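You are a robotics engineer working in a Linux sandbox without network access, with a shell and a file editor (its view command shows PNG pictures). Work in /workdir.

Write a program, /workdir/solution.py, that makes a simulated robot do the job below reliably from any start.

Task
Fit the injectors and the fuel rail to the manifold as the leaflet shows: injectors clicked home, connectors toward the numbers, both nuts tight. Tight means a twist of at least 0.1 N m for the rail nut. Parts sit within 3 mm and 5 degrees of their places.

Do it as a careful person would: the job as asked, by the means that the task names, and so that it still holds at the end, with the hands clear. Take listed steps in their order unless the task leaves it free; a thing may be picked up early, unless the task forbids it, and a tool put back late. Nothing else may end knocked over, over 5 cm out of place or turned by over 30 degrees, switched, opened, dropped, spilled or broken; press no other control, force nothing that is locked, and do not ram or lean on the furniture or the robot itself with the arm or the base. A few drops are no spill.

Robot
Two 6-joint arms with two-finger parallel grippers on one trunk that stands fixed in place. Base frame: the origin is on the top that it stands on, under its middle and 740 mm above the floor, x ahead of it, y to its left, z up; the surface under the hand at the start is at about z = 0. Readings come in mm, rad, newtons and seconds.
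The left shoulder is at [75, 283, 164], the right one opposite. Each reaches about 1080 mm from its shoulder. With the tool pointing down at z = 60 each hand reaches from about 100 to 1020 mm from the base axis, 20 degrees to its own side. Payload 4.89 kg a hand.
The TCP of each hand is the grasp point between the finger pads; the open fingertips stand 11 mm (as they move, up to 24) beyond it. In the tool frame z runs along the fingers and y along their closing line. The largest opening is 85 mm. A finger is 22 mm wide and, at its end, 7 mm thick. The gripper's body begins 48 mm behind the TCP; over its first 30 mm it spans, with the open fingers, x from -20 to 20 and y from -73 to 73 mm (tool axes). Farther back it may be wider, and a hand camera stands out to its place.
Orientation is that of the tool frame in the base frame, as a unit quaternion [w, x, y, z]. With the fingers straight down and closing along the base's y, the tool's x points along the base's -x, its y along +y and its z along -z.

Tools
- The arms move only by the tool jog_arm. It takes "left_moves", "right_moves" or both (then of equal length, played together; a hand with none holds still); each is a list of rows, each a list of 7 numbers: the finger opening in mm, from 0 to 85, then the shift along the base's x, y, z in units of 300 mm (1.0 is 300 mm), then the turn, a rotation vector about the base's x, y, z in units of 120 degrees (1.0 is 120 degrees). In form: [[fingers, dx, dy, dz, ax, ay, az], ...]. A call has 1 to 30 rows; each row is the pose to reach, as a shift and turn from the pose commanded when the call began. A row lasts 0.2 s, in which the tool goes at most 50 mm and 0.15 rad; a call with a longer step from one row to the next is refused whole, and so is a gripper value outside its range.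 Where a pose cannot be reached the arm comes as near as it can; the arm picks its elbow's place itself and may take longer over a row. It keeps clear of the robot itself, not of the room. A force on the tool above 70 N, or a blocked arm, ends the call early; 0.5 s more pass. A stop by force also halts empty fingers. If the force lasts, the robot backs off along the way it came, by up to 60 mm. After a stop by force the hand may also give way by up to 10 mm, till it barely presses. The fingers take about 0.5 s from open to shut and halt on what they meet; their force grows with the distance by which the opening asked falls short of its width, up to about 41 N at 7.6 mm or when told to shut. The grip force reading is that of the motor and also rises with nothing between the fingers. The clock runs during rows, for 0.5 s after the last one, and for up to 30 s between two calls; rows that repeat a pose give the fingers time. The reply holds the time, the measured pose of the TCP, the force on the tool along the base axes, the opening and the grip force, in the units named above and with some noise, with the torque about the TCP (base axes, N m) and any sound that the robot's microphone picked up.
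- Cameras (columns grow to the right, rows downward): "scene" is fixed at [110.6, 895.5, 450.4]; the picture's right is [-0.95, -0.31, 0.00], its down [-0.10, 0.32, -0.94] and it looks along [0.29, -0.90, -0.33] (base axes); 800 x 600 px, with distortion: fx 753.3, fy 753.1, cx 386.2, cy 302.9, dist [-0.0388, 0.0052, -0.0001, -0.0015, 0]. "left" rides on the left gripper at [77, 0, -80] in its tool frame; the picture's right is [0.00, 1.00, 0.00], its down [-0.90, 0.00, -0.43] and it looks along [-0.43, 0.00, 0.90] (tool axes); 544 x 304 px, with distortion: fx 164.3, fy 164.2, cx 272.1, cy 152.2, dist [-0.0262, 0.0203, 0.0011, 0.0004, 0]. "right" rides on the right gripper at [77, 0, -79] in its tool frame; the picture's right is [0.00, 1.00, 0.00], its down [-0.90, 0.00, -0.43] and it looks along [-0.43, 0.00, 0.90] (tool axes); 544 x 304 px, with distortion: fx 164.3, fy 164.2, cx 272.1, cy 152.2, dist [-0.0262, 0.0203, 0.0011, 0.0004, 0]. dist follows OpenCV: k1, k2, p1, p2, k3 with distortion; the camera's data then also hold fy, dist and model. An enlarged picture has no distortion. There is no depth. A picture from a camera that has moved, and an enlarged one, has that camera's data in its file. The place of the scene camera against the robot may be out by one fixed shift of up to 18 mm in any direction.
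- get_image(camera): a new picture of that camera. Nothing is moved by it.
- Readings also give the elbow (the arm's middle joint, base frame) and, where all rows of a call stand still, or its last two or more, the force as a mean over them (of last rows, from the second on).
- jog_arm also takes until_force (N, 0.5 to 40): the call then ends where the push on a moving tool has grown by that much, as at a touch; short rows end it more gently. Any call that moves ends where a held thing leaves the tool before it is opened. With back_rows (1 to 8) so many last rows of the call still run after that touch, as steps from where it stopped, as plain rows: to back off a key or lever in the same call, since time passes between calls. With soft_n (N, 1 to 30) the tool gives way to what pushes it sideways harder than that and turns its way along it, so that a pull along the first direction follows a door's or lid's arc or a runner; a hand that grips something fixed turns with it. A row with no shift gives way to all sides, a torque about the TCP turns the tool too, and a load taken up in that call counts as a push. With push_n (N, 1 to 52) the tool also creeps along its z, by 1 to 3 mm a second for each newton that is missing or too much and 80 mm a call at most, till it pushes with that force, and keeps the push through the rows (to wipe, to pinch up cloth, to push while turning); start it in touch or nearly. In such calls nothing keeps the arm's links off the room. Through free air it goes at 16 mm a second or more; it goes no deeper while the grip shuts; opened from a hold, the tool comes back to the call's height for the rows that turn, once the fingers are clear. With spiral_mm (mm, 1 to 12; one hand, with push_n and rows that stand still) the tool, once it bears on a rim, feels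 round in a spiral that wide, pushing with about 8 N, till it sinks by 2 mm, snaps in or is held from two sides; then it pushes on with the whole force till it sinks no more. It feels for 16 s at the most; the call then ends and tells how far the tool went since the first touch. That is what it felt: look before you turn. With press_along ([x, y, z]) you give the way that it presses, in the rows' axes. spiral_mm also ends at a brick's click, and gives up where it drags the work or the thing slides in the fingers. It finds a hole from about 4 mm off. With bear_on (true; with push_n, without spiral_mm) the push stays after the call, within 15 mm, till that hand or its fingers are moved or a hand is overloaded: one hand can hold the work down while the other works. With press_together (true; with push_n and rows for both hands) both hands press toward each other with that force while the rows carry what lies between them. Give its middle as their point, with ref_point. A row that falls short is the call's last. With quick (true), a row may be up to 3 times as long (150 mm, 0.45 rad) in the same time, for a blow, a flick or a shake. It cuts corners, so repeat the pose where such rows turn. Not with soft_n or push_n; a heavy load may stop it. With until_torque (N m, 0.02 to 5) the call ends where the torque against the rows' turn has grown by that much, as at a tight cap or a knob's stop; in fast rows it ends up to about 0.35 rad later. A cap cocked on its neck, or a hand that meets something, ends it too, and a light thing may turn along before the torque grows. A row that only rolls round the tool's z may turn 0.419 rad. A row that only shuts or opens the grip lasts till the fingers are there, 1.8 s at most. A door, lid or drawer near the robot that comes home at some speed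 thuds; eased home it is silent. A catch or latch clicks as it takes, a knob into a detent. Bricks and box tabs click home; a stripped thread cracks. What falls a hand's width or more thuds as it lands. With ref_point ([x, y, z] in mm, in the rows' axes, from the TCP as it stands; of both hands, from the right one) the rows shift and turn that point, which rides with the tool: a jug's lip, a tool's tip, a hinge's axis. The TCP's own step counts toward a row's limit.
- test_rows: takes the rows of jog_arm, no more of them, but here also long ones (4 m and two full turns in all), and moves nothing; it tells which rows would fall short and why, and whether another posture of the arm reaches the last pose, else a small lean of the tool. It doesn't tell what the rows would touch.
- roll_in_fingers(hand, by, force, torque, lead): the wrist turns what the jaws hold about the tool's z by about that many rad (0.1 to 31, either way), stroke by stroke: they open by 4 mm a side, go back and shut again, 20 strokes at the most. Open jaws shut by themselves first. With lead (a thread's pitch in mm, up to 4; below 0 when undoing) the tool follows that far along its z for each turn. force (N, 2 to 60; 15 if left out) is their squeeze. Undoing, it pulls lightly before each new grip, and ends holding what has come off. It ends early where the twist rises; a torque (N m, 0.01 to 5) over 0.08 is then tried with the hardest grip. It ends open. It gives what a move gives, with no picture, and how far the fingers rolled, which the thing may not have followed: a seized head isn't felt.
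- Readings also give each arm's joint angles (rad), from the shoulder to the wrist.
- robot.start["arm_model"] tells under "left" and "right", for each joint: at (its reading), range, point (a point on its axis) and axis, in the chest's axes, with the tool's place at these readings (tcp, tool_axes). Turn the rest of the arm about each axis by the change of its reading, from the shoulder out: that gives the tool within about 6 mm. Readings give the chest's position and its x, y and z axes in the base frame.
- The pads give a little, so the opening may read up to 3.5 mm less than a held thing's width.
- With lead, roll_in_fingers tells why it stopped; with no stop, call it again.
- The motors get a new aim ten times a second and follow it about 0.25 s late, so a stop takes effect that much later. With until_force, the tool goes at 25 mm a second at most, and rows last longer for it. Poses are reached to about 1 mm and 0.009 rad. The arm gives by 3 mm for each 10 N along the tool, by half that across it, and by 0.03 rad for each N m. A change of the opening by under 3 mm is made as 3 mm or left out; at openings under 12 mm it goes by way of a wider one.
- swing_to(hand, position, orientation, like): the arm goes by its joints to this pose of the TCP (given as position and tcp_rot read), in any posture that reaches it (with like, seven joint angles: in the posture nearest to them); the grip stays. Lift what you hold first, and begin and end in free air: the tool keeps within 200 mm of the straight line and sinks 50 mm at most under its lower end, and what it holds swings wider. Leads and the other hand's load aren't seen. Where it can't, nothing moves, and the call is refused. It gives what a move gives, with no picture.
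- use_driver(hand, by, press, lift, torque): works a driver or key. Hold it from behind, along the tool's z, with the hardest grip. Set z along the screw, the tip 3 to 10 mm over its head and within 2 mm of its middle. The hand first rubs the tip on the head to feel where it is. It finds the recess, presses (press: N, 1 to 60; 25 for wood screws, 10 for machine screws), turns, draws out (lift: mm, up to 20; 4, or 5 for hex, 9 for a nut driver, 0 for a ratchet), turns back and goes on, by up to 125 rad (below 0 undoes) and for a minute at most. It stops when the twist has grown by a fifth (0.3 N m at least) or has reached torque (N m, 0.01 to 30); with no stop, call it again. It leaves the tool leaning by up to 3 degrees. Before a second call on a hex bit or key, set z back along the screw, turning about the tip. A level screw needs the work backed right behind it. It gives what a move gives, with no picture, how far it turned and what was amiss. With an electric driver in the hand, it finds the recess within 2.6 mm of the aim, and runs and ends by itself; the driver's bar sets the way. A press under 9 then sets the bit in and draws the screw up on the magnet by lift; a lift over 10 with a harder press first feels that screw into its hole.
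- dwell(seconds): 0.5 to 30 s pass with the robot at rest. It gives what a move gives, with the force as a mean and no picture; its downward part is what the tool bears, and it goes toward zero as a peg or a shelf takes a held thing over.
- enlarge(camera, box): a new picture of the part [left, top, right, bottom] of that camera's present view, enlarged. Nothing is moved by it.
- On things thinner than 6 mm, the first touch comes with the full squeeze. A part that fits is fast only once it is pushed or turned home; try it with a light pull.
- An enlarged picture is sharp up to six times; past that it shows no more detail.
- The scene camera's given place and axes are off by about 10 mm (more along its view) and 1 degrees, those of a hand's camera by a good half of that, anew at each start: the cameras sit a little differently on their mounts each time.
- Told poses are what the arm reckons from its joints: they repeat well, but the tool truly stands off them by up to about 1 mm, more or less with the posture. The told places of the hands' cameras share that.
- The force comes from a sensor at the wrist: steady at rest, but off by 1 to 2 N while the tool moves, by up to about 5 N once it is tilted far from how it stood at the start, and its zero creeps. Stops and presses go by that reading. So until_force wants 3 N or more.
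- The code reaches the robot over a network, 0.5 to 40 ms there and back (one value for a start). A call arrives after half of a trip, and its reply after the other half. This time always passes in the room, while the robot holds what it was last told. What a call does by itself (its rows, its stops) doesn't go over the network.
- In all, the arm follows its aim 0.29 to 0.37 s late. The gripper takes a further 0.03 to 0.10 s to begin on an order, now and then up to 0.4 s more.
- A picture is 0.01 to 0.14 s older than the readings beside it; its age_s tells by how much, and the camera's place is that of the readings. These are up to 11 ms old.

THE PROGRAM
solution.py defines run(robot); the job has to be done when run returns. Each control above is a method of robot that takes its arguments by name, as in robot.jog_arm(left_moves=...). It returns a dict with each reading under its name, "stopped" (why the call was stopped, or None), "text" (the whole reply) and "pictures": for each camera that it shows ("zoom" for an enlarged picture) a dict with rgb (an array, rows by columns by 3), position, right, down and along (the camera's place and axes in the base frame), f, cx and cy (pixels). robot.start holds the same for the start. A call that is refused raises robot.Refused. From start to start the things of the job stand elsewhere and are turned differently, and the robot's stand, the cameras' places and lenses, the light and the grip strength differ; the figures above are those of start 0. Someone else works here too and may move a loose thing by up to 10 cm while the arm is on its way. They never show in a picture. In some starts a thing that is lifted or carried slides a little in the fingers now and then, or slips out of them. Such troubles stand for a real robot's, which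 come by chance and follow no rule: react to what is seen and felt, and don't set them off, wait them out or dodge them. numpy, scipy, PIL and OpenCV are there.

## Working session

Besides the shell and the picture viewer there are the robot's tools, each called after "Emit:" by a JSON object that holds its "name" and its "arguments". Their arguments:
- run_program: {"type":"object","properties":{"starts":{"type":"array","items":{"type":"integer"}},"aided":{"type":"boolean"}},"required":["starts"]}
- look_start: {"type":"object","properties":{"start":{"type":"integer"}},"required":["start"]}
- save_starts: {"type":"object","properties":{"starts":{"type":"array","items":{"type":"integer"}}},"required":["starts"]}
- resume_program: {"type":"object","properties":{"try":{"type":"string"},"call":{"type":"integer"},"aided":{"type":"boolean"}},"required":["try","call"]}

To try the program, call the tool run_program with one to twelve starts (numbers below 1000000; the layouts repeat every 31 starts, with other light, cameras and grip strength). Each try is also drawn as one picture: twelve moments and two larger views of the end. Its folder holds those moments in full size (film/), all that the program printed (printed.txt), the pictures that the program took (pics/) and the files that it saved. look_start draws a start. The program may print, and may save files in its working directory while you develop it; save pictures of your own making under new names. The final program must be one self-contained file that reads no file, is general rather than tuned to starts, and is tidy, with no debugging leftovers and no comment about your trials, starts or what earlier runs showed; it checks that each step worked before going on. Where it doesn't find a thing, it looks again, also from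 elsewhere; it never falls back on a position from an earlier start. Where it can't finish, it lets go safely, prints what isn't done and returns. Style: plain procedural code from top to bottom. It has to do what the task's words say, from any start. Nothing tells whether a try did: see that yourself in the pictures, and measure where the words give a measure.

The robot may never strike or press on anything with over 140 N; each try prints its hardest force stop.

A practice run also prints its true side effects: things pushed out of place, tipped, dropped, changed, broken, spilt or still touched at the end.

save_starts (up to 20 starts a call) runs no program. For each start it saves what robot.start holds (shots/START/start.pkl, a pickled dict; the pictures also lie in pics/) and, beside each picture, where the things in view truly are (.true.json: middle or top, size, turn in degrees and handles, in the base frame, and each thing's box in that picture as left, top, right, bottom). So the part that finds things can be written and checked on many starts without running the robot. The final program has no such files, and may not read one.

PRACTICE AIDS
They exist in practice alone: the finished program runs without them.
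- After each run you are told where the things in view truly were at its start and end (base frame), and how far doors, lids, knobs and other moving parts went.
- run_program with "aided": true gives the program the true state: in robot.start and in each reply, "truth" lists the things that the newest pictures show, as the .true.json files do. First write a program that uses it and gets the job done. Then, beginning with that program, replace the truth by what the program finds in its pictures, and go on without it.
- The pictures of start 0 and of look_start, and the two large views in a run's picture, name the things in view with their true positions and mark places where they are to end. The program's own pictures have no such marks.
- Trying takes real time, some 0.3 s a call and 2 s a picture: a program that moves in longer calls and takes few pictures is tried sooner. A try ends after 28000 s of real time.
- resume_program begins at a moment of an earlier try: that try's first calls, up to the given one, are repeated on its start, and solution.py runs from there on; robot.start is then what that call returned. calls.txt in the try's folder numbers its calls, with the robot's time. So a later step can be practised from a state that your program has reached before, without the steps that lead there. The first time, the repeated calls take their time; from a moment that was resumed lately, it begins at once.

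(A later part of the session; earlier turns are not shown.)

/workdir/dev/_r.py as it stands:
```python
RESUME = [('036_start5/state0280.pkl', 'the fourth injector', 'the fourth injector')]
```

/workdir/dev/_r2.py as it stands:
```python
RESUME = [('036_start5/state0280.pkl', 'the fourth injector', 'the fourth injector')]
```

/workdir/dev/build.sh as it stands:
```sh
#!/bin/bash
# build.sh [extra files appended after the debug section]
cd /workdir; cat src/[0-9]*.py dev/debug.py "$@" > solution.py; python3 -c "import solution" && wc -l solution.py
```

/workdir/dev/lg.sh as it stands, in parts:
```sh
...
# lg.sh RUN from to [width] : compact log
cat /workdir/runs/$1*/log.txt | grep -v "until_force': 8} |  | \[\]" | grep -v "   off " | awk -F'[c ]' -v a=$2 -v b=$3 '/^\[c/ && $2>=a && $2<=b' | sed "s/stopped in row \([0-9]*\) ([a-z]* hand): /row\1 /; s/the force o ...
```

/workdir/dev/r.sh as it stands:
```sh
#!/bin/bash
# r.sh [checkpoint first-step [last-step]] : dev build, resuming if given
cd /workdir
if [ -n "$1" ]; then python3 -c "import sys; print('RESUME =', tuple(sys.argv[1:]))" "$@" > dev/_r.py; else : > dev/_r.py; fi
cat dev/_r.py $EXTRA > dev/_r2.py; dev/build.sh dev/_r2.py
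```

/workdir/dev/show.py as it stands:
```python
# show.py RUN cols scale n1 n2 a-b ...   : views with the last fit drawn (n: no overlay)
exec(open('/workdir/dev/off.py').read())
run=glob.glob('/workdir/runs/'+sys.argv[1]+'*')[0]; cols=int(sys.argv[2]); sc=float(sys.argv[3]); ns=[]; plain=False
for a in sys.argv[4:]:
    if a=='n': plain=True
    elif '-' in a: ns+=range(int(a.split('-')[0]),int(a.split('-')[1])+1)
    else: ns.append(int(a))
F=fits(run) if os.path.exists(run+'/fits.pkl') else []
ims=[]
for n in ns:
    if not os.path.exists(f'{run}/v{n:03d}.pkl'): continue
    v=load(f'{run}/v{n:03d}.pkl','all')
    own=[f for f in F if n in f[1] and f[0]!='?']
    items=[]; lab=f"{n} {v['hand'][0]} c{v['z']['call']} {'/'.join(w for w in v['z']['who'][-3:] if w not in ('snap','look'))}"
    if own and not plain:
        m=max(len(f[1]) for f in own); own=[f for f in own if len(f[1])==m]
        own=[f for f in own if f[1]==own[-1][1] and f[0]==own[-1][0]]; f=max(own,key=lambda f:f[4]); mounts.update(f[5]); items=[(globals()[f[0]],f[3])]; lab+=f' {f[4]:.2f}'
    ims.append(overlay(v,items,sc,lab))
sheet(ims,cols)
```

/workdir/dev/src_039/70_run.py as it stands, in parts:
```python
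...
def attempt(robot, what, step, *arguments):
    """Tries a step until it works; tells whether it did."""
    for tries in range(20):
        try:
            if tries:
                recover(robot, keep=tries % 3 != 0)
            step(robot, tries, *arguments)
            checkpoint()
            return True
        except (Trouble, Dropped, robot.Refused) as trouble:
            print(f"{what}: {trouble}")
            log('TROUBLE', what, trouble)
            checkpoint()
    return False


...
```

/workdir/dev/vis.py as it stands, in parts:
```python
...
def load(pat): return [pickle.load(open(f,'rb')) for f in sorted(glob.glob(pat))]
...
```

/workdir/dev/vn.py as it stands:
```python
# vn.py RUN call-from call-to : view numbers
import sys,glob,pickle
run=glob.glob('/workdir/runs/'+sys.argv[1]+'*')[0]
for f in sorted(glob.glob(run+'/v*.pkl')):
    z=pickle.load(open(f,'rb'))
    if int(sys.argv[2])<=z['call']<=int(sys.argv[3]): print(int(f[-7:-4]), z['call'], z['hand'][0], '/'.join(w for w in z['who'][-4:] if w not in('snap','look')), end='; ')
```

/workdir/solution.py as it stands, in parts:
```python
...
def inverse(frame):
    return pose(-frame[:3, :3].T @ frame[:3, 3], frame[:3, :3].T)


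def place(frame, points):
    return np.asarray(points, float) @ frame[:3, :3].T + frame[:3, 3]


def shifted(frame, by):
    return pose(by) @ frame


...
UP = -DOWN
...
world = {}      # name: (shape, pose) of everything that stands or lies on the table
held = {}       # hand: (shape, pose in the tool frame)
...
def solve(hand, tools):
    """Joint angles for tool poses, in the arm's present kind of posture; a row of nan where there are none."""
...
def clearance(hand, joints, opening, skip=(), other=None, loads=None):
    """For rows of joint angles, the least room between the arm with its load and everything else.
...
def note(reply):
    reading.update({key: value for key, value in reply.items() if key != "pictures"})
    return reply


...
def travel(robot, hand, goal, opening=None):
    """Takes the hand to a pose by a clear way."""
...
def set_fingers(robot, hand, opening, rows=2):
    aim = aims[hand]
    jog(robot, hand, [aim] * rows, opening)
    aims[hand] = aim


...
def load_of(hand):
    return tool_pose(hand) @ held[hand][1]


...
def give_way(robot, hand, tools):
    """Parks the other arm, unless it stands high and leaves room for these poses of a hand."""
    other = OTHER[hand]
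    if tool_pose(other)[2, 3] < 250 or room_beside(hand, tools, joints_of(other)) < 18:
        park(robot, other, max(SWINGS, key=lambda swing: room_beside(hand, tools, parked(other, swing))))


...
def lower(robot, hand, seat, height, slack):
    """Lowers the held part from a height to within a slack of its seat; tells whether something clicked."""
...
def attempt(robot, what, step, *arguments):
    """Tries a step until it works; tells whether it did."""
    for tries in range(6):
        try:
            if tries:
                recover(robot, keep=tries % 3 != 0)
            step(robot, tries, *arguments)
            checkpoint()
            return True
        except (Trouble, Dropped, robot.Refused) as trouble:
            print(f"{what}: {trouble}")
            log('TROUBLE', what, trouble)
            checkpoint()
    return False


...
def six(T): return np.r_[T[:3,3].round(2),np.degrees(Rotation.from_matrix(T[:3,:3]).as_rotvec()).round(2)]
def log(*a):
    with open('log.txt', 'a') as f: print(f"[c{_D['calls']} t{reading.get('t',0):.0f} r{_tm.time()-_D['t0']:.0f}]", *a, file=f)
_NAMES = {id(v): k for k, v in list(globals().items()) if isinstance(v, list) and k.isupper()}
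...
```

```bash
cd /workdir; cat > dev/inject2.py <<'E'
# test only: lets held parts fall over the manifold
_offer = offer
_todo = None
def offer(robot, hand, seat, height):
    global _todo, _rng
    if _todo is None:
        _rng = np.random.default_rng(int(abs(world['leaflet'][1][0, 3]) * 100)); _todo = {('INJECTOR', int(_rng.integers(4))), ('NUT', 0), ('NUT', 1)}
    kind = _NAMES[id(held[hand][0])]
    key = (kind, sum(n.startswith(kind.lower()) for n in world))
    if key in _todo:
        _todo.discard(key)
        for _ in range(6):
            goal = shifted(seat, UP * (height + _rng.uniform(0, 30)))
            goal[:2, 3] = place(world['manifold'][1], (_rng.uniform(-25, 75), _rng.uniform(-120, 120), 0))[:2]
            tool = goal @ inverse(held[hand][1])
            give_way(robot, hand, [tool])
            if clearance(hand, np.nan_to_num(solve(hand, tool)), 34)[0] > 12:
                travel(robot, hand, tool)
                log('INJECT drop', kind, six(load_of(hand)), 'in manifold', six(inverse(world['manifold'][1]) @ load_of(hand)))
                note(robot.jog_arm(**{hand + '_moves': [[34.0, 0, 0, 0, 0, 0, 0]] * 3}))
                set_fingers(robot, hand, 0, 3)
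    return _offer(robot, hand, seat, height)
E
EXTRA=dev/inject2.py dev/r.sh; sed -i 's/for tries in range(20)/for tries in range(10)/; s/^            print(f"{what}: {trouble}")/            pass/' solution.py; grep -c "range(10)" solution.py
```

```text
2056 solution.py
1
```

Emit:
{"name": "run_program", "arguments": {"starts": [43,44,45,46,47,48,49,50,62,64,68,69], "aided": true}}

```text
start 43: the program ran to its end; ended at 1483 s after 577 calls; force stops 0; side effects: none; picture: runs/044_start43/film.png
truly, at the start (base frame, mm): fuel rail middle [421.0, -344.0, 17.0], turned 150.0 degrees; orange injector middle [288.0, 398.0, 9.0], turned -108.0 degrees; orange injector middle [205.0, 300.0, 9.0], turned 41.0 degrees; orange injector middle [235.0, 110.0, 9.0], turned -18.0 degrees; orange injector middle [452.0, 108.0, 11.0], turned 58.0 degrees; rail nut middle [311.0, -149.0, 7.0], turned -84.0 degrees; rail nut middle [475.0, 47.0, 7.0], turned 150.0 degrees; fuel rail leaflet middle [649.0, 181.0, 133.0], turned -96.0 degrees
truly, at the end (base frame, mm): fuel rail middle [354.0, 19.0, 113.0], turned -90.0 degrees; orange injector middle [328.0, -84.0, 72.0], turned -89.0 degrees; orange injector middle [328.0, -8.0, 72.0], turned -90.0 degrees; orange injector middle [328.0, 144.0, 72.0], turned -90.0 degrees; orange injector middle [328.0, 68.0, 72.0], turned -89.0 degrees; rail nut middle [371.0, 106.0, 137.0], turned 68.0 degrees; rail nut middle [332.0, 32.0, 16.0], turned 96.0 degrees
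Not done: the second nut, trying the first nut again, the last look

start 44: the program ran to its end; ended at 1458 s after 470 calls; force stops 0; side effects: none; picture: runs/044_start44/film.png
truly, at the start (base frame, mm): fuel rail middle [248.0, -252.0, 17.0], turned -15.0 degrees; orange injector middle [341.0, 577.0, 9.0], turned -78.0 degrees; orange injector middle [471.0, 319.0, 9.0], turned 135.0 degrees; orange injector middle [214.0, 486.0, 9.0], turned -52.0 degrees; orange injector middle [262.0, 191.0, 9.0], turned 20.0 degrees; rail nut middle [210.0, 319.0, 7.0], turned -123.0 degrees; rail nut middle [433.0, -89.0, 7.0], turned 62.0 degrees; fuel rail leaflet middle [647.0, 242.0, 133.0], turned -95.0 degrees
truly, at the end (base frame, mm): fuel rail middle [354.0, 119.0, 113.0], turned -90.0 degrees; orange injector middle [328.0, 244.0, 72.0], turned -90.0 degrees; orange injector middle [328.0, 92.0, 72.0], turned -90.0 degrees; orange injector middle [328.0, 16.0, 72.0], turned -90.0 degrees; rail nut middle [378.0, 117.0, 16.0], turned -134.0 degrees; rail nut middle [371.0, 206.0, 137.0], turned 131.0 degrees
Not done: the second nut, trying the first nut again, the last look

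start 45: the program ran to its end; ended at 1399 s after 579 calls; force stops 0; side effects: none; picture: runs/044_start45/film.png
truly, at the start (base frame, mm): fuel rail middle [277.0, -293.0, 17.0], turned -4.0 degrees; orange injector middle [455.0, 224.0, 9.0], turned -39.0 degrees; orange injector middle [154.0, 242.0, 9.0], turned 32.0 degrees; orange injector middle [359.0, 192.0, 17.0], turned 121.0 degrees; orange injector middle [211.0, 404.0, 9.0], turned 8.0 degrees; rail nut middle [407.0, -187.0, 7.0], turned 15.0 degrees; rail nut middle [490.0, -33.0, 7.0], turned 80.0 degrees; fuel rail leaflet middle [621.0, 56.0, 133.0], turned -90.0 degrees
truly, at the end (base frame, mm): fuel rail middle [354.0, 20.0, 113.0], turned -90.0 degrees; orange injector middle [328.0, -84.0, 72.0], turned -90.0 degrees; orange injector middle [328.0, 144.0, 72.0], turned -90.0 degrees; orange injector middle [328.0, -8.0, 72.0], turned -90.0 degrees; orange injector middle [328.0, 68.0, 72.0], turned -91.0 degrees; rail nut middle [371.0, 106.0, 137.0], turned 68.0 degrees; rail nut middle [354.0, -48.0, 137.0], turned 150.0 degrees; fuel rail leaflet middle [621.0, 56.0, 133.0], turned -90.0 degrees
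Not done: the second nut, trying the first nut again, the last look

start 46: the program ran to its end; ended at 1555 s after 555 calls; force stops 0; side effects: none; picture: runs/044_start46/film.png
truly, at the start (base frame, mm): fuel rail middle [256.0, -216.0, 17.0], turned -179.0 degrees; orange injector middle [426.0, 251.0, 9.0], turned 102.0 degrees; orange injector middle [392.0, 16.0, 15.0], turned 9.0 degrees; orange injector middle [440.0, 107.0, 9.0], turned -10.0 degrees; orange injector middle [450.0, -4.0, 9.0], turned -42.0 degrees; rail nut middle [128.0, -83.0, 7.0], turned -2.0 degrees; rail nut middle [169.0, -26.0, 7.0], turned -64.0 degrees; fuel rail leaflet middle [590.0, 112.0, 133.0], turned -90.0 degrees
truly, at the end (base frame, mm): fuel rail middle [304.0, 19.0, 113.0], turned -90.0 degrees; orange injector middle [278.0, -8.0, 72.0], turned -91.0 degrees; orange injector middle [278.0, 68.0, 72.0], turned -91.0 degrees; orange injector middle [278.0, -84.0, 72.0], turned -89.0 degrees; orange injector middle [278.0, 144.0, 72.0], turned -90.0 degrees; rail nut middle [321.0, 106.0, 137.0], turned -51.0 degrees; rail nut middle [268.0, 35.0, 15.0], turned -140.0 degrees
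Not done: the second nut, trying the first nut again, the last look

start 47: the program ran to its end; ended at 1715 s after 602 calls; force stops 0; side effects: none; picture: runs/044_start47/film.png
truly, at the start (base frame, mm): fuel rail middle [430.0, -201.0, 17.0], turned 179.0 degrees; orange injector middle [258.0, 243.0, 9.0], turned 37.0 degrees; orange injector middle [228.0, 56.0, 9.0], turned 28.0 degrees; orange injector middle [202.0, 457.0, 9.0], turned 23.0 degrees; orange injector middle [260.0, 53.0, 9.0], turned 4.0 degrees; rail nut middle [233.0, -130.0, 7.0], turned 57.0 degrees; rail nut middle [351.0, -73.0, 7.0], turned 156.0 degrees; fuel rail leaflet middle [605.0, 235.0, 133.0], turned -101.0 degrees
truly, at the end (base frame, mm): fuel rail middle [354.0, 119.0, 113.0], turned -90.0 degrees; orange injector middle [328.0, 168.0, 72.0], turned -90.0 degrees; orange injector middle [328.0, 92.0, 72.0], turned -90.0 degrees; orange injector middle [328.0, 244.0, 72.0], turned -91.0 degrees; rail nut middle [386.0, 63.0, 43.0], turned 23.0 degrees; rail nut middle [371.0, 206.0, 137.0], turned -174.0 degrees
Not done: the second nut, trying the first nut again, the last look

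start 48: the program ran to its end; ended at 1184 s after 511 calls; force stops 8, the hardest at 113 N; side effects: fuelrail leaflet on the floor; picture: runs/044_start48/film.png
truly, at the start (base frame, mm): fuel rail middle [155.0, -185.0, 17.0], turned 73.0 degrees; orange injector middle [451.0, -12.0, 9.0], turned -155.0 degrees; orange injector middle [146.0, 25.0, 9.0], turned -97.0 degrees; orange injector middle [465.0, 100.0, 9.0], turned -23.0 degrees; orange injector middle [213.0, 47.0, 9.0], turned 179.0 degrees; rail nut middle [350.0, -397.0, 7.0], turned -77.0 degrees; rail nut middle [263.0, -44.0, 7.0], turned -143.0 degrees; fuel rail leaflet middle [650.0, -26.0, 133.0], turned -91.0 degrees
truly, at the end (base frame, mm): fuel rail middle [354.0, -31.0, 113.0], turned -90.0 degrees; orange injector middle [328.0, -134.0, 72.0], turned -90.0 degrees; orange injector middle [328.0, 18.0, 72.0], turned -89.0 degrees; orange injector middle [328.0, 94.0, 72.0], turned -90.0 degrees; rail nut middle [329.0, 19.0, 137.0], turned -150.0 degrees; rail nut middle [371.0, 56.0, 137.0], turned 128.0 degrees
Not done: the second nut, trying the first nut again, the last look

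start 49: the program ran to its end; ended at 1358 s after 585 calls; force stops 0; side effects: none; picture: runs/044_start49/film.png
truly, at the start (base frame, mm): fuel rail middle [400.0, -325.0, 17.0], turned -129.0 degrees; orange injector middle [348.0, 547.0, 9.0], turned 99.0 degrees; orange injector middle [95.0, 267.0, 9.0], turned -157.0 degrees; orange injector middle [445.0, 385.0, 9.0], turned 122.0 degrees; orange injector middle [114.0, 110.0, 9.0], turned -43.0 degrees; rail nut middle [423.0, 115.0, 7.0], turned -134.0 degrees; rail nut middle [388.0, -97.0, 7.0], turned -162.0 degrees; fuel rail leaflet middle [594.0, 101.0, 133.0], turned -86.0 degrees
truly, at the end (base frame, mm): fuel rail middle [304.0, 69.0, 113.0], turned -90.0 degrees; orange injector middle [278.0, 42.0, 72.0], turned -91.0 degrees; orange injector middle [278.0, 194.0, 72.0], turned -90.0 degrees; orange injector middle [278.0, -34.0, 72.0], turned -90.0 degrees; orange injector middle [278.0, 118.0, 72.0], turned -90.0 degrees; rail nut middle [286.0, -36.0, 137.0], turned -29.0 degrees; rail nut middle [321.0, 156.0, 137.0], turned -51.0 degrees; fuel rail leaflet middle [594.0, 101.0, 133.0], turned -86.0 degrees
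Not done: the second nut, trying the first nut again, the last look

start 50: the program ran to its end; ended at 1199 s after 462 calls; force stops 0; side effects: none; picture: runs/044_start50/film.png
truly, at the start (base frame, mm): fuel rail middle [176.0, -103.0, 17.0], turned -72.0 degrees; orange injector middle [456.0, 322.0, 9.0], turned -119.0 degrees; orange injector middle [163.0, 116.0, 9.0], turned 80.0 degrees; orange injector middle [454.0, 229.0, 9.0], turned -101.0 degrees; orange injector middle [153.0, 193.0, 9.0], turned -130.0 degrees; rail nut middle [230.0, 85.0, 7.0], turned -161.0 degrees; rail nut middle [525.0, -188.0, 7.0], turned -118.0 degrees; fuel rail leaflet middle [622.0, 112.0, 133.0], turned -89.0 degrees
truly, at the end (base frame, mm): fuel rail middle [354.0, 19.0, 113.0], turned -90.0 degrees; orange injector middle [328.0, 68.0, 72.0], turned -91.0 degrees; orange injector middle [328.0, -84.0, 72.0], turned -90.0 degrees; orange injector middle [328.0, -8.0, 72.0], turned -90.0 degrees; orange injector middle [328.0, 144.0, 72.0], turned -90.0 degrees; rail nut middle [371.0, 106.0, 137.0], turned -52.0 degrees; rail nut middle [371.0, -46.0, 137.0], turned 12.0 degrees; fuel rail leaflet middle [622.0, 112.0, 133.0], turned -89.0 degrees
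Done.

start 62: the program ran to its end; ended at 1575 s after 609 calls; force stops 0; side effects: none; picture: runs/044_start62/film.png
truly, at the start (base frame, mm): fuel rail middle [186.0, -211.0, 17.0], turned 163.0 degrees; orange injector middle [451.0, 99.0, 13.0], turned 21.0 degrees; orange injector middle [437.0, 299.0, 9.0], turned -36.0 degrees; orange injector middle [298.0, 72.0, 15.0], turned -169.0 degrees; rail nut middle [553.0, -346.0, 7.0], turned 148.0 degrees; rail nut middle [461.0, -59.0, 7.0], turned -126.0 degrees; fuel rail leaflet middle [612.0, 178.0, 133.0], turned -92.0 degrees
truly, at the end (base frame, mm): fuel rail middle [354.0, 19.0, 113.0], turned -90.0 degrees; orange injector middle [328.0, -84.0, 72.0], turned -90.0 degrees; orange injector middle [328.0, -8.0, 72.0], turned -90.0 degrees; orange injector middle [328.0, 68.0, 72.0], turned -91.0 degrees; orange injector middle [328.0, 144.0, 72.0], turned -90.0 degrees; rail nut middle [371.0, 106.0, 137.0], turned -126.0 degrees; rail nut middle [339.0, 116.0, 15.0], turned -118.0 degrees
Not done: the second nut, trying the first nut again, the last look

start 64: the program ran to its end; ended at 1319 s after 495 calls; force stops 0; side effects: none; picture: runs/044_start64/film.png
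truly, at the start (base frame, mm): fuel rail middle [299.0, -195.0, 17.0], turned 31.0 degrees; orange injector middle [426.0, 516.0, 9.0], turned -60.0 degrees; orange injector middle [416.0, 396.0, 9.0], turned -56.0 degrees; orange injector middle [176.0, 196.0, 9.0], turned -109.0 degrees; orange injector middle [437.0, 132.0, 9.0], turned -170.0 degrees; rail nut middle [387.0, -51.0, 7.0], turned 148.0 degrees; rail nut middle [205.0, 67.0, 7.0], turned 38.0 degrees; fuel rail leaflet middle [603.0, 148.0, 133.0], turned -87.0 degrees
truly, at the end (base frame, mm): fuel rail middle [304.0, 119.0, 113.0], turned -90.0 degrees; orange injector middle [278.0, 92.0, 72.0], turned -91.0 degrees; orange injector middle [278.0, 168.0, 72.0], turned -90.0 degrees; orange injector middle [278.0, 244.0, 72.0], turned -90.0 degrees; orange injector middle [278.0, 16.0, 72.0], turned -91.0 degrees; rail nut middle [321.0, 206.0, 137.0], turned 130.0 degrees; rail nut middle [276.0, 120.0, 16.0], turned -16.0 degrees
Not done: the second nut, trying the first nut again, the last look

start 68: the program ran to its end; ended at 1518 s after 512 calls; force stops 0; side effects: none; picture: runs/044_start68/film.png
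truly, at the start (base frame, mm): fuel rail middle [374.0, -423.0, 17.0], turned -83.0 degrees; orange injector middle [388.0, -125.0, 9.0], turned -48.0 degrees; orange injector middle [243.0, 298.0, 9.0], turned -103.0 degrees; orange injector middle [286.0, 364.0, 9.0], turned 26.0 degrees; rail nut middle [166.0, -376.0, 7.0], turned -107.0 degrees; rail nut middle [204.0, -334.0, 7.0], turned -168.0 degrees; fuel rail leaflet middle [548.0, -1.0, 133.0], turned -93.0 degrees
truly, at the end (base frame, mm): fuel rail middle [254.0, -81.0, 113.0], turned -90.0 degrees; orange injector middle [228.0, 44.0, 72.0], turned -89.0 degrees; orange injector middle [228.0, -184.0, 72.0], turned -90.0 degrees; orange injector middle [228.0, -108.0, 72.0], turned -90.0 degrees; rail nut middle [271.0, 6.0, 137.0], turned -111.0 degrees; rail nut middle [280.0, -127.0, 52.0], turned -4.0 degrees
Not done: the second nut, trying the first nut again, the last look

start 69: the program ran to its end; ended at 1526 s after 505 calls; force stops 0; side effects: none; picture: runs/044_start69/film.png
truly, at the start (base frame, mm): fuel rail middle [239.0, -259.0, 17.0], turned -153.0 degrees; orange injector middle [200.0, 288.0, 9.0], turned 85.0 degrees; orange injector middle [359.0, 294.0, 17.0], turned 70.0 degrees; orange injector middle [259.0, 322.0, 9.0], turned 139.0 degrees; orange injector middle [212.0, 365.0, 9.0], turned 48.0 degrees; rail nut middle [473.0, 84.0, 7.0], turned -108.0 degrees; rail nut middle [224.0, 80.0, 7.0], turned 41.0 degrees; fuel rail leaflet middle [634.0, 112.0, 133.0], turned -80.0 degrees
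truly, at the end (base frame, mm): fuel rail middle [354.0, 119.0, 113.0], turned -90.0 degrees; orange injector middle [328.0, 244.0, 72.0], turned -91.0 degrees; orange injector middle [328.0, 168.0, 72.0], turned -91.0 degrees; orange injector middle [328.0, 16.0, 72.0], turned -91.0 degrees; orange injector middle [328.0, 92.0, 72.0], turned -90.0 degrees; rail nut middle [371.0, 206.0, 137.0], turned -51.0 degrees; rail nut middle [389.0, 216.0, 16.0], turned 179.0 degrees
Not done: the second nut, trying the first nut again, the last look
```

```bash
cd /workdir; grep -n "INJECT drop NUT" runs/044*/log.txt | sed 's/runs.044_//; s/log.txt:[0-9]*://; s/NUT.*in manifold//' | cut -c1-90; n=$(grep -n "INJECT drop NUT" runs/044_start48/log.txt | head -1 | cut -d: -f1); tail -n +$n runs/044_start48/log.txt | grep -v "   off \|roll_in" | grep -v "| \[\]" | sed "s/stopped in row \([0-9]*\) ([a-z]* hand): /row\1 /; s/the force on the tool changed by as much as[^|]*/FORCE /; s/ r[0-9]*\]/]/; s/  */ /g; s/ M \[.*//" | grep -v "{} | | \['stops so far[^']*'\]" | cut -c1-210 | head -50
```

```text
start43/[c278 t578 r617] INJECT drop  [-19.08  23.62 187.05  -0.1   -0.06  60.05]
start44/[c264 t522 r526] INJECT drop  [ 16.73  13.89 177.35   0.    -0.    59.92]
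start45/[c314 t736 r894] INJECT drop  [ 17.35 -77.71 182.95  -0.41   0.28 119.77]
start46/[c334 t704 r758] INJECT drop  [  72.1  -104.95  195.15    0.2     0.11   -0.15]
start46/[c425 t1034 r1017] INJECT drop  [-23.82 -19.   176.59   0.04   0.37 -60.1 ]
start47/[c327 t735 r813] INJECT drop  [ 35.47  91.82 191.65  -0.36   0.07   0.16]
start47/[c412 t1066 r1101] INJECT drop  [ 59.62  24.06 189.15   0.28  -0.14 119.8 ]
start48/[c280 t558 r597] INJECT drop  [  66.43  -25.63  168.17   -0.01    0.34 -120.02]
start48/[c351 t831 r812] INJECT drop  [ -7.31  38.25 187.35  -0.24   0.12 -59.94]
start49/[c272 t539 r553] INJECT drop  [  23.75 -106.57  184.95   -0.24    0.24   59.79]
start49/[c402 t956 r926] INJECT drop  [   0.33 -116.21  185.45   -0.16   -0.04  -60.11]
start50/[c273 t561 r544] INJECT drop  [ 67.6  -47.1  165.85  -0.06   0.1   60.39]
start50/[c340 t820 r747] INJECT drop  [  7.96  27.24 179.75   0.14   0.28 120.29]
start62/[c283 t567 r668] INJECT drop  [ 15.58 104.78 194.65  -0.06   0.1   59.78]
start64/[c263 t532 r559] INJECT drop  [ 60.79 -10.47 193.95   0.    -0.14 120.04]
start68/[c282 t603 r671] INJECT drop  [ 28.5   55.91 181.59   0.09   0.31  -0.11]
start69/[c278 t571 r634] INJECT drop  [ 66.13 114.58 181.86  -0.08   0.06 119.87]
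[c280 t558] INJECT drop NUT [ 402.43 -45.23 168.17 -0.01 0.34 -119.92] in manifold [ 66.43 -25.63 168.17 -0.01 0.34 -120.02]
[c281 t558] jog_arm left {} | | ['heard: thud'] [405.0, -41.0, 195.8] F [-0.2, -0.8, 0.5]
[c282 t561] TROUBLE the first nut the part has slipped out of the left hand
[c285 t565] nut [ 0.38 0.2 0.47 -0. 0. -0.62] 0.32 0.38 0.33 T-me [ 30.3 -102.6 -60.5] yaw 90.0 tilt 0/0
[c294 t582] confirm [401.94 -45.14 70.44 1.38 0.46 -0.23] 0.89 0.94 [ 0.01 -0. 0.03 0.01 0. 0.05] T-me [ 0. -0.7 -0.4] yaw 90.0 tilt 0/1
[c296 t586] confirm [401.79 -45.04 70.31 1.29 0.25 0.35] 0.96 0.96 [-0.15 0.1 -0.13 -0.09 -0.2 0.58] T-me [ 0.2 -0.8 -0.3] yaw 90.0 tilt 0/1
[c296 t586] grip right -0.7 0.5 [ 0.18 0.31 28.24 89.57 -155.14 0.78] 28
[c304 t599] measured [ 0.34 -0.5 -0.27 -0.73 -1.21 -0.1 ] 0.98 T-me [-0.4 -0.4 0. ] yaw 150.0 tilt 1/1
[c306 t602] touch [ 0.08 -0.46 0.08 -0.09 0.24 -0.12]
[c312 t614] nut [-0.01 -0.08 7.89 -0. -0. 0.06] 0.89 0.9 0.33 T-me [-0.3 -0.3 0.1] yaw 150.0 tilt 0/0
[c318 t682] nut [-0.02 -0.07 4.56 0. -0. -0.36] 0.9 0.87 0.33 T-me [-0.3 -0.3 -0.6] yaw -150.0 tilt 0/0
[c324 t750] nut [-0. -0.1 0.89 -0. -0. 59.65] 0.9 0.84 0.33 T-me [-0.3 -0.3 -0.9] yaw -90.0 tilt 0/0
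[c331 t790] nut [ 0.01 -0.02 1.24 0. -0. -21.73] 0.91 0.81 0.33 T-me [-0.3 -0.3 -1.2] yaw 128.0 tilt 0/0
[c332 t790] jog_arm left {} | row22 the force on the tool passed its limit at 81 | ['stops so far: 1, the hardest at 81 N'] [718.9, 123.2, 233.4] F [-0.1, -2.5, 11.7]
[c333 t797] jog_arm left {} | row3 the force on the tool passed its limit at 91 | ['stops so far: 2, the hardest at 91 N'] [720.1, 127.2, 222.8] F [-2.0, -0.2, 12.3]
[c334 t799] jog_arm left {} | row4 the force on the tool passed its limit at 104 | ['stops so far: 3, the hardest at 104 N'] [712.4, 135.9, 217.1] F [-2.0, 0.7, 15.3]
[c335 t800] jog_arm left {} | row8 the force on the tool passed its limit at 97 | ['stops so far: 4, the hardest at 104 N'] [643.6, 145.1, 215.0] F [-6.2, -2.3, 3.7]
[c335 t802] TROUBLE the second nut the left hand finds no place to look from
[c336 t802] jog_arm left {} | row3 the held thing left the tool; the commanded p | ['stops so far: 4, the hardest at 104 N'] [649.0, 230.1, 261.9] F [-1.4, -0.5, 0.4]
[c340 t812] nut [ -0.04 -0.36 9.44 0. 0. -31.46] 0.13 0.21 0.21 T-me [ -0.1 152. -9.4] yaw 128.0 tilt 0/0
[c344 t818] confirm [ 349.77 -396.79 0. -0. -0. 13.35] 0.86 0.99 [-0. 0. 0. 0. -0. -0.] T-me [ 0.2 -0.2 -0. ] yaw -77.0 tilt 0/0
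[c346 t821] confirm [ 349.79 -396.76 0. 0. -0. 13.59] 0.93 1.0 [ 0.03 0.03 0. 0. -0. 0.24] T-me [ 0.2 -0.2 -0. ] yaw -77.0 tilt 0/0
[c346 t821] grip right -0.7 0.2 [ 0. 0. 28.25 -0. -180. 0. ] 28
[c348 t822] jog_arm right {'until_force': 8} | | ['stops so far: 4, the hardest at 104 N'] [349.8, -396.6, 28.7] F [0.8, -0.2, -0.6]
[c351 t831] INJECT drop NUT [328.59 18.53 187.35 -0.24 0.12 -59.84] in manifold [ -7.31 38.25 187.35 -0.24 0.12 -59.94]
[c353 t834] TROUBLE the second nut the part has slipped out of the right hand
[c356 t838] nut [ -0.01 -0.45 -3. 0. 0. -60.13] 0.39 0.29 0.2 T-me [-42.1 115.1 3. ] yaw -150.0 tilt 0/0
[c361 t851] jog_arm left {} | row14 the force on the tool passed its limit at 86 | ['stops so far: 5, the hardest at 104 N'] [687.3, 133.2, 253.3] F [2.2, -0.8, 3.3]
[c362 t854] jog_arm left {} | row3 the force on the tool passed its limit at 87 | ['stops so far: 6, the hardest at 104 N'] [697.6, 135.2, 248.4] F [0.7, -2.2, 5.3]
[c363 t856] jog_arm left {} | row3 the force on the tool passed its limit at 113 | ['stops so far: 7, the hardest at 113 N'] [715.3, 137.3, 243.6] F [-0.6, -1.5, 5.0]
[c364 t857] jog_arm left {} | row4 the force on the tool passed its limit at 94 | ['stops so far: 8, the hardest at 113 N'] [713.3, 139.2, 243.9] F [-1.4, -2.6, 6.9]
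[c364 t858] TROUBLE the second nut the left hand finds no place to look from
[c366 t863] nut [ 0.29 0.17 -1.51 -0. 0. 1.91] 0.4 0.37 0.32 T-me [-42.9 114.5 1.5] yaw -150.0 tilt 0/0
[c384 t898] TROUBLE the second nut no nut is found
[c388 t912] nut [ 0.34 0.17 -0.19 -0. 0. -3.04] 0.35 0.36 0.32 T-me [-42.9 114.5 0.2] yaw -150.0 tilt 0/0
[c410 t961] TROUBLE the second nut the loose nut 18 isn't where it was
[c412 t964] nut [ 0.35 0.17 -0.45 0. 0. 58.39] 0.41 0.36 0.32 T-me [-42.9 114.5 0.4] yaw -150.0 tilt 0/0
[c435 t1015] TROUBLE the second nut the loose nut 20 isn't where it was
[c438 t1024] nut [ 0.01 -0.47 2.69 0.01 0. -5.05] 0.13 0.26 0.2 T-me [-42.2 115.1 -2.7] yaw -150.0 tilt 0/0
[c443 t1038] jog_arm left {} | | ['heard: thud', 'stops so far: 8, the hardest at 113 N'] [773.8, 72.2, 88.6] F [0.9, -0.7, 1.0]
[c444 t1040] TROUBLE the second nut the loose nut 21 isn't where it was
[c447 t1048] nut [-0.01 -0.44 -3.15 0.01 -0. -3.42] 0.35 0.3 0.2 T-me [-42.1 115.1 3.2] yaw -150.0 tilt 0/0
[c469 t1097] TROUBLE the second nut no nut is found
[c472 t1104] nut [-0.01 -0.43 -2.06 0.01 -0. -0.17] 0.3 0.3 0.2 T-me [-42.1 115.1 2.1] yaw -150.0 tilt 0/0
[c490 t1137] TROUBLE the second nut no nut is found
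[c493 t1148] nut [ 0.37 0.19 0.38 -0. 0. -3.12] 0.34 0.36 0.32 T-me [-43. 114.5 -0.4] yaw -150.0 tilt 0/0
[c511 t1184] TROUBLE the second nut no nut is found
```

```bash
cd /workdir; cat > dev/t31.py <<'E'
import glob,pickle,numpy as np,os
for run in sorted(glob.glob('runs/0[2-4]*')):
    if not os.path.exists(run+'/v001.pkl'): continue
    st=sorted(glob.glob(run+'/state*.pkl'))
    if not st or int(st[0][-8:-4])>120: continue
    L=pickle.load(open(st[0],'rb'))['world'].get('leaflet')
    if L is None: continue
    L=L[1]; T=None
    for f in sorted(glob.glob(run+'/v*.pkl'))[:12]:
        for t in pickle.load(open(f,'rb'))['truth'] or []:
            if 'leaflet' in t['name']: T=t
        if T: break
    if T:
        d=(np.linalg.inv(L)@np.r_[T['centre'],1])[:2]-(96,0); a=T['yaw']+90-np.degrees(np.arctan2(L[1,0],L[0,0]))
        print(run[5:].replace('_start',':'),d.round().astype(int),round(a),end='; ')
E
python3 dev/t31.py; echo; python3 dev/vn.py 044_start48 0 14; python3 dev/show.py 044_start48 2 1.5 3 4
```

```text
023:10 [0 1] 0; 023:11 [2 2] 0; 023:12 [2 0] 0; 023:13 [0 1] 0; 023:14 [1 1] 0; 023:15 [0 0] 0; 023:16 [1 0] 0; 023:17 [1 0] 0; 023:18 [7 6] -2; 023:6 [-1  0] 0; 023:7 [1 0] 0; 023:9 [ 1 -1] 0; 025:1 [1 0] 0; 025:11 [2 2] 0; 025:12 [ 1 -1] 0; 025:16 [1 0] 0; 025:18 [7 3] -2; 025:2 [ 0 -1] 0; 025:3 [-1  0] 0; 025:4 [ 0 -1] 0; 035:4 [ 0 -1] 0; 036:10 [0 1] 0; 036:13 [0 1] 0; 036:14 [1 1] 0; 036:5 [11 -4] 0; 036:6 [0 1] 0; 036:7 [1 0] 0; 036:8 [ 0 -1] 0; 036:9 [ 1 -1] 0; 039:31 [1 2] 0; 039:32 [1 0] 0; 039:33 [ 1 -1] 0; 039:34 [-1  0] 0; 039:35 [0 0] 0; 039:36 [0 1] -1; 039:37 [ 11 -12] 0; 039:38 [1 1] 0; 039:39 [1 0] 0; 039:40 [ 1 -1] 0; 039:41 [1 0] 0; 039:42 [1 0] 0; 044:43 [1 1] 0; 044:44 [2 1] -1; 044:45 [ 0 -1] 0; 044:46 [12 -7] 0; 044:47 [ 1 -1]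 0; 044:48 [  0 145] 0; 044:49 [1 0] -1; 044:50 [ 2 12] 0; 044:62 [12 -4] 0; 044:64 [ 0 -1] 0; 044:68 [0 0] 0; 044:69 [1 0] 0; 
1 0 l <module>/run/begin/wake; 2 0 r <module>/run/begin/wake; 3 5 l prepare/find_manifold; 4 7 l prepare/find_leaflet; 5 10 r prepare/calibrate; 6 12 r prepare/calibrate; 7 14 r prepare/calibrate; 
```

View /workdir/pics/a.png

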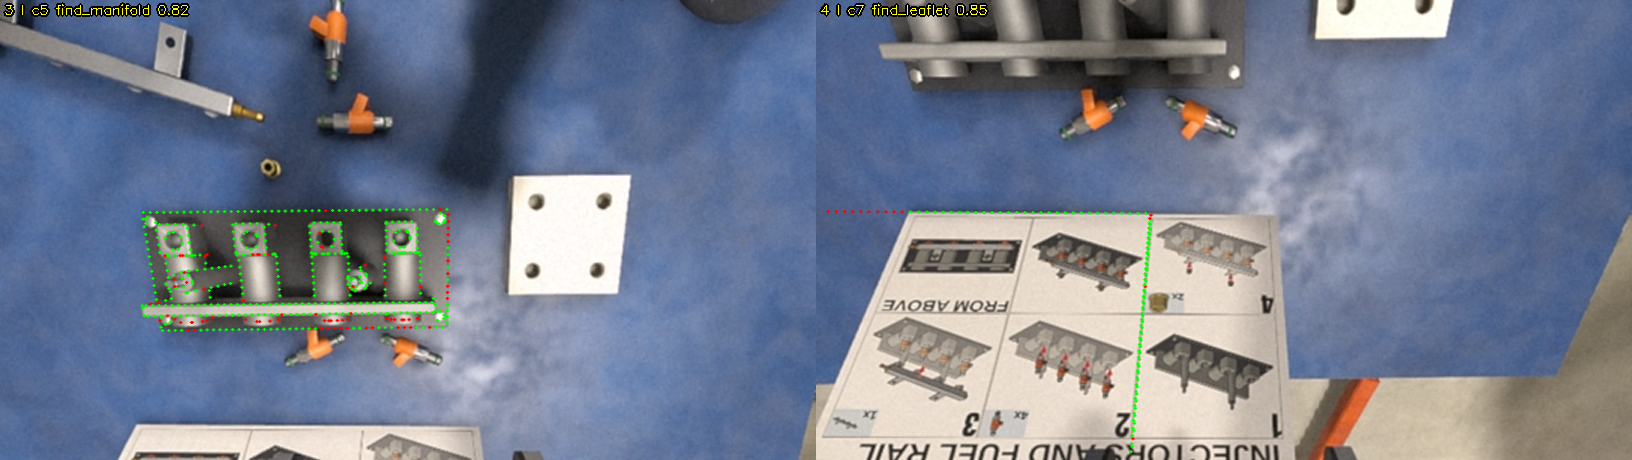

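```bash
cd /workdir; cat src/20_vision.py
```

```text
# ---------------------------------------------------------------- pictures

# For each hand, the true camera in the frame of the camera that the robot tells.
mounts = {"left": np.eye(4), "right": np.eye(4)}
NO_COVER = ([], np.zeros((0, 3)), np.zeros(0))


def make_view(picture, hand, cover):
    """A picture with its colour maps; cover is what may hide things in it, as for hidden()."""
    rgb = cv2.GaussianBlur(picture["rgb"].astype(np.float32), (0, 0), 0.8)
    red, green, blue = np.moveaxis(rgb / (rgb.sum(2, keepdims=True) + 25), 2, 0)
    # Overexposed orange is a pale yellow.
    pale = np.clip((rgb[..., 0] - 215) / 30, 0, 1) * np.clip(((rgb[..., :1] - rgb[..., 1:] - (10, 45)) / (20, 40)).min(2), 0, 1)
    orange = np.clip(np.minimum(red - green, (red - blue) / 1.6) / 0.2, pale, 1).astype(np.float32)
    maps = {"any": np.log(rgb + 25), "orange": orange[..., None],
            "green": np.clip((green - np.maximum(red, blue) + 0.02) / 0.12, 0, 1)[..., None],
            "brass": np.clip((np.minimum(red, green) - blue + 0.04) / 0.16, 0, 1)[..., None]}
    u, _, vt = np.linalg.svd(np.array([picture["right"], picture["down"], picture["along"]], float).T)
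    return {"maps": maps, "hand": hand, "cover": cover, "told": pose(picture["position"], u @ vt),
            "f": picture["f"], "centre": np.array([picture["cx"], picture["cy"]]),
            "size": np.array(rgb.shape[1::-1])}


def camera_of(view):
    return view["told"] @ mounts[view["hand"]]


def project(view, points, camera=None):
    local = place(inverse(camera_of(view) if camera is None else camera), points)
    return view["centre"] + view["f"] * local[..., :2] / np.maximum(local[..., 2:], 1e-3)


def on_level(view, pixels, height):
    """The points at this height that rows of pixels show."""
    camera = camera_of(view)
    rays = np.insert((pixels - view["centre"]) / view["f"], 2, 1, axis=1) @ camera[:3, :3].T
    return camera[:3, 3] + rays * (height - camera[2, 3]) / np.minimum(rays[:, 2:], -1e-3)


def sample(view, layer, points):
    """The values of a picture's layer where it shows the points."""
    return map_coordinates(layer, np.moveaxis(project(view, points)[..., ::-1], -1, 0), order=1)


def in_picture(view, pixels, border=2):
    return ((pixels > border) & (pixels < view["size"] - 1 - border)).all(-1)


def behind(part, eye, points, margin):
    """Which points a piece, grown by the margin, hides from the eye."""
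    planes = part["planes"]
    at_eye = planes[:, :3] @ eye + planes[:, 3] - margin
    at_end = points @ planes[:, :3].T + planes[:, 3] - margin
    cross = at_eye / np.where(at_eye == at_end, 1e-9, at_eye - at_end)
    enters = np.where((at_eye > 0) & (at_end <= 0), cross, 0).max(1)
    leaves = np.where((at_eye <= 0) & (at_end > 0), cross, 1).min(1)
    return (enters < leaves) & ~((at_eye > 0) & (at_end > 0)).any(1) & (at_eye > 0).any()


def hidden(cover, eye, points, margin=1.5):
    """Which points a cover hides from the eye. A cover is a list of shapes with poses, and balls with radii."""
    things, balls, radii = cover
    rays, balls = points - eye, balls - eye
    nearest = np.clip(rays @ balls.T / (rays * rays).sum(1, keepdims=True), 0, 1)[..., None] * rays[:, None]
    result = (np.linalg.norm(nearest - balls, axis=2) < radii).any(1)
    for shape, frame in things:
        local_eye, local = place(inverse(frame), eye), place(inverse(frame), points)
        for part in shape:
            if part["solid"]:
                result |= behind(part, local_eye, local, margin)
    return result


def visible(view, points):
    seen = in_picture(view, project(view, points))
    seen[seen] = ~hidden(view["cover"], camera_of(view)[:3, 3], points[seen], 0.0)
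    return seen


def outline(shape, frame, view, spacing=4.0):
    """The visible edge points of a shape in its own frame, with their pixels, outward normals and cues."""
    eye = place(inverse(frame), camera_of(view)[:3, 3])
    found = []
    for part in shape:
        if part["cue"] is None:
            continue
        start, end, normal_a, normal_b = np.moveaxis(part["edges"], 1, 0)
        facing_a, facing_b = (((eye - start) * n).sum(1) > 0 for n in (normal_a, normal_b))
        drawn, outward = facing_a != facing_b, normal_a + normal_b
        if part["cue"] == "any":
            drawn |= facing_a & facing_b & ((normal_a * normal_b).sum(1) < 0.3)
        elif part["cue"] != "brass":
            rims = facing_a & facing_b & (np.maximum(abs(normal_a[:, 2]), abs(normal_b[:, 2])) > 0.99)
            drawn, outward = drawn | rims, np.where(rims[:, None], outward * (0, 0, 1), outward)
        start, span, outward = start[drawn], (end - start)[drawn], outward[drawn]
        sight = start + span / 2 - eye
        length = view["f"] * np.linalg.norm(np.cross(span, sight), axis=1) / (sight * sight).sum(1) + 1e-6
        ends = np.cumsum(length)
        walked = np.arange(spacing / 2, min(length.sum(), 4000), spacing)
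        edge = np.searchsorted(ends, walked)
        points = start[edge] + span[edge] * (1 - (ends[edge] - walked) / length[edge])[:, None]
        seen = in_picture(view, project(view, place(frame, points)), 4)
        for other in shape:
            if other is not part and other["solid"]:
                seen &= ~behind(other, eye, points, -0.15)
                if other["cue"] == part["cue"] == "orange":
                    seen &= ~behind(other, eye, eye + (points - eye) * 2, 0.3)
        found.append((points[seen], unit(span[edge][seen]), outward[edge][seen], np.full(seen.sum(), part["cue"], "U6")))
    points, ways, outward, cues = (np.concatenate(column) for column in zip(*found))
    seen = ~hidden(view["cover"], camera_of(view)[:3, 3], place(frame, points))
    points, ways, outward, cues = points[seen], ways[seen], outward[seen], cues[seen]
    pixels, along, away = (project(view, place(frame, points + nudge * 0.1)) for nudge in (0, ways, outward))
    normals = unit(along - pixels)[:, ::-1] * (1, -1)
    normals *= np.where(((away - pixels) * normals).sum(1) < 0, -1, 1)[:, None]
    return points, pixels, normals, cues


def seek_edges(view, pixels, normals, cues, reach):
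    """Looks across each expected edge; gives the offsets of the edges found and their weights."""
    steps = np.arange(-reach - 1, reach + 1.01, 0.5)
    offsets, weights = np.zeros(len(pixels)), np.zeros(len(pixels))
    for cue in set(cues):
        own = cues == cue
        spots = pixels[own, None, None] + normals[own, None, None] * steps[:, None, None]
        spots = (spots + (normals[own, ::-1] * (1, -1))[:, None, None] * np.array([[-1.2], [0], [1.2]]))[..., ::-1]
        profile = np.stack([map_coordinates(layer, np.moveaxis(spots, -1, 0), order=1, mode="nearest").mean(2)
                            for layer in np.moveaxis(view["maps"][cue], 2, 0)], -1)
        fall = profile[:, :-2] - profile[:, 2:]
        strength = np.linalg.norm(fall, axis=2) if cue == "any" else fall[..., 0]
        before, middle, after = strength[:, :-2], strength[:, 1:-1], strength[:, 2:]
        peaks = np.where((middle >= before) & (middle > after), np.maximum(middle, 0), 0)
        best = (np.sqrt(peaks) * np.exp(-(steps[2:-2] / (1.3 * reach)) ** 2)).argmax(1)
        pick = np.arange(len(best)), best
        bend = np.minimum(before[pick] - 2 * middle[pick] + after[pick], -1e-6)
        offsets[own] = steps[2:-2][best] + np.clip(0.25 * (before[pick] - after[pick]) / bend, -0.5, 0.5)
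        weights[own] = np.clip((peaks[pick] - 0.025) / 0.08, 0, 1)
    return offsets, weights


ON_TABLE = np.array([30, 30, 1e-3, 1e-6, 1e-6, 0.5])
FREE = np.array([30, 30, 30, 0.5, 0.5, 0.5])
MOUNT_SPREAD = np.array([6, 6, 6, 0.015, 0.015, 0.015])
SLACK = 0.5


def fit(shape, frame, views, spread=FREE, reaches=(8, 5, 3, 2, 2), with_mount=False):
    """Moves a shape until its outline lies on the edges in the views.

    spread tells how far the pose may be off along and about the shape's own axes. Each camera may stand a
    little off its told place; with with_mount its mount is adjusted too. Gives the pose and the share of the
    outline that lies on an edge.
    """
    hand, first_mount = views[0]["hand"], mounts[views[0]["hand"]]
    spread = np.concatenate([spread, MOUNT_SPREAD if with_mount else np.full(6, 1e-9), np.full(2 * len(views), SLACK)])
    change, share = np.zeros(len(spread)), 0.0

    def misses(values, k, points, pixels, normals):
        mount = first_mount if with_mount else mounts[views[k]["hand"]]
        camera = views[k]["told"] @ mount @ pose(values[6:9] + (*values[12 + 2 * k:14 + 2 * k], 0), values[9:12])
        return ((project(views[k], place(frame @ pose(values[:3], values[3:6]), points), camera) - pixels) * normals).sum(1)

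    for reach in reaches:
        miss, found, slopes = [], [], []
        for k, view in enumerate(views):
            view = dict(view, told=view["told"] @ pose((*change[12 + 2 * k:14 + 2 * k], 0)))
            *match, cues = outline(shape, frame @ pose(change[:3], change[3:6]), view)
            offsets, weights = seek_edges(view, *match[1:], cues, reach)
            now = misses(change, k, *match)
            slopes.append(np.zeros((len(now), len(change))))
            for column in [*range(12 if with_mount else 6), 12 + 2 * k, 13 + 2 * k]:
                slopes[-1][:, column] = (misses(change + 1e-4 * (np.arange(len(change)) == column), k, *match) - now) / 1e-4
            miss.append(now - offsets)
            found.append(weights)
        miss, found, slopes = np.concatenate(miss), np.concatenate(found), np.vstack(slopes)
        if len(found) < 12:
            return frame, 0.0
        step = np.zeros(len(change))
        for width in reach * np.array([0.8, 0.5, 0.35, 0.35, 0.35]):
            weight = found / (1 + ((miss + slopes @ step) / width) ** 2) ** 2 / 4
            step = -np.linalg.solve(slopes.T * weight @ slopes + np.diag(spread ** -2),
                                    slopes.T * weight @ miss + change / spread ** 2)
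        change += step
        share = float(np.mean(found * (abs(miss + slopes @ step) < 0.65 * reach)))
        if with_mount:
            mounts[hand] = first_mount @ pose(change[6:9], change[9:12])
    return frame @ pose(change[:3], change[3:6]), share


def edge_field(layers, blur):
    """Edge directions as doubled angles, nearly free of contrast."""
    dx, dy = (cv2.Sobel(layers, cv2.CV_32F, *order).reshape(layers.shape) / 8 for order in ((1, 0), (0, 1)))
    field = np.stack([(dx * dx - dy * dy).sum(2), 2 * (dx * dy).sum(2)], -1)
    return cv2.GaussianBlur(field / ((dx * dx + dy * dy).sum(2, keepdims=True) + 0.04 ** 2), (0, 0), blur)


def edge_strength(field, pixels, normals):
    """How clearly an edge field has edges at these pixels with these normals."""
    ways, spots = (normals @ (1, 1j)) ** 2, np.moveaxis(pixels[..., ::-1], -1, 0)
    return ways.real * map_coordinates(field[..., 0], spots, order=1) + ways.imag * map_coordinates(field[..., 1], spots, order=1)


def slide(shape, frame, view, reach, turns=(0.0,)):
    """Tries shifts of a shape across the picture, at these turns about the vertical; gives the best pose."""
    camera = camera_of(view)
    scale = view["f"] / place(inverse(camera), frame[:3, 3])[2]
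    span = int(reach * scale)
    field = np.pad(edge_field(view["maps"]["any"], 1.5), ((span, span), (span, span), (0, 0)))
    best = (-np.inf, frame)
    for turn in turns:
        turned = pose(frame[:3, 3], pose(turn=(0, 0, turn))[:3, :3] @ frame[:3, :3])
        _, pixels, normals, _ = outline(shape, turned, view, 6)
        score = np.zeros((2 * span + 1, 2 * span + 1), np.float32)
        for (column, row), (nx, ny) in zip(pixels.round().astype(int), normals):
            score += field[row:row + 2 * span + 1, column:column + 2 * span + 1] @ np.float32([nx * nx - ny * ny, 2 * nx * ny])
        row, column = np.unravel_index(score.argmax(), score.shape)
        if score.max() > best[0]:
            best = (score.max(), shifted(turned, camera[:3, :2] @ [column - span, row - span] / scale))
    return best[1]
```

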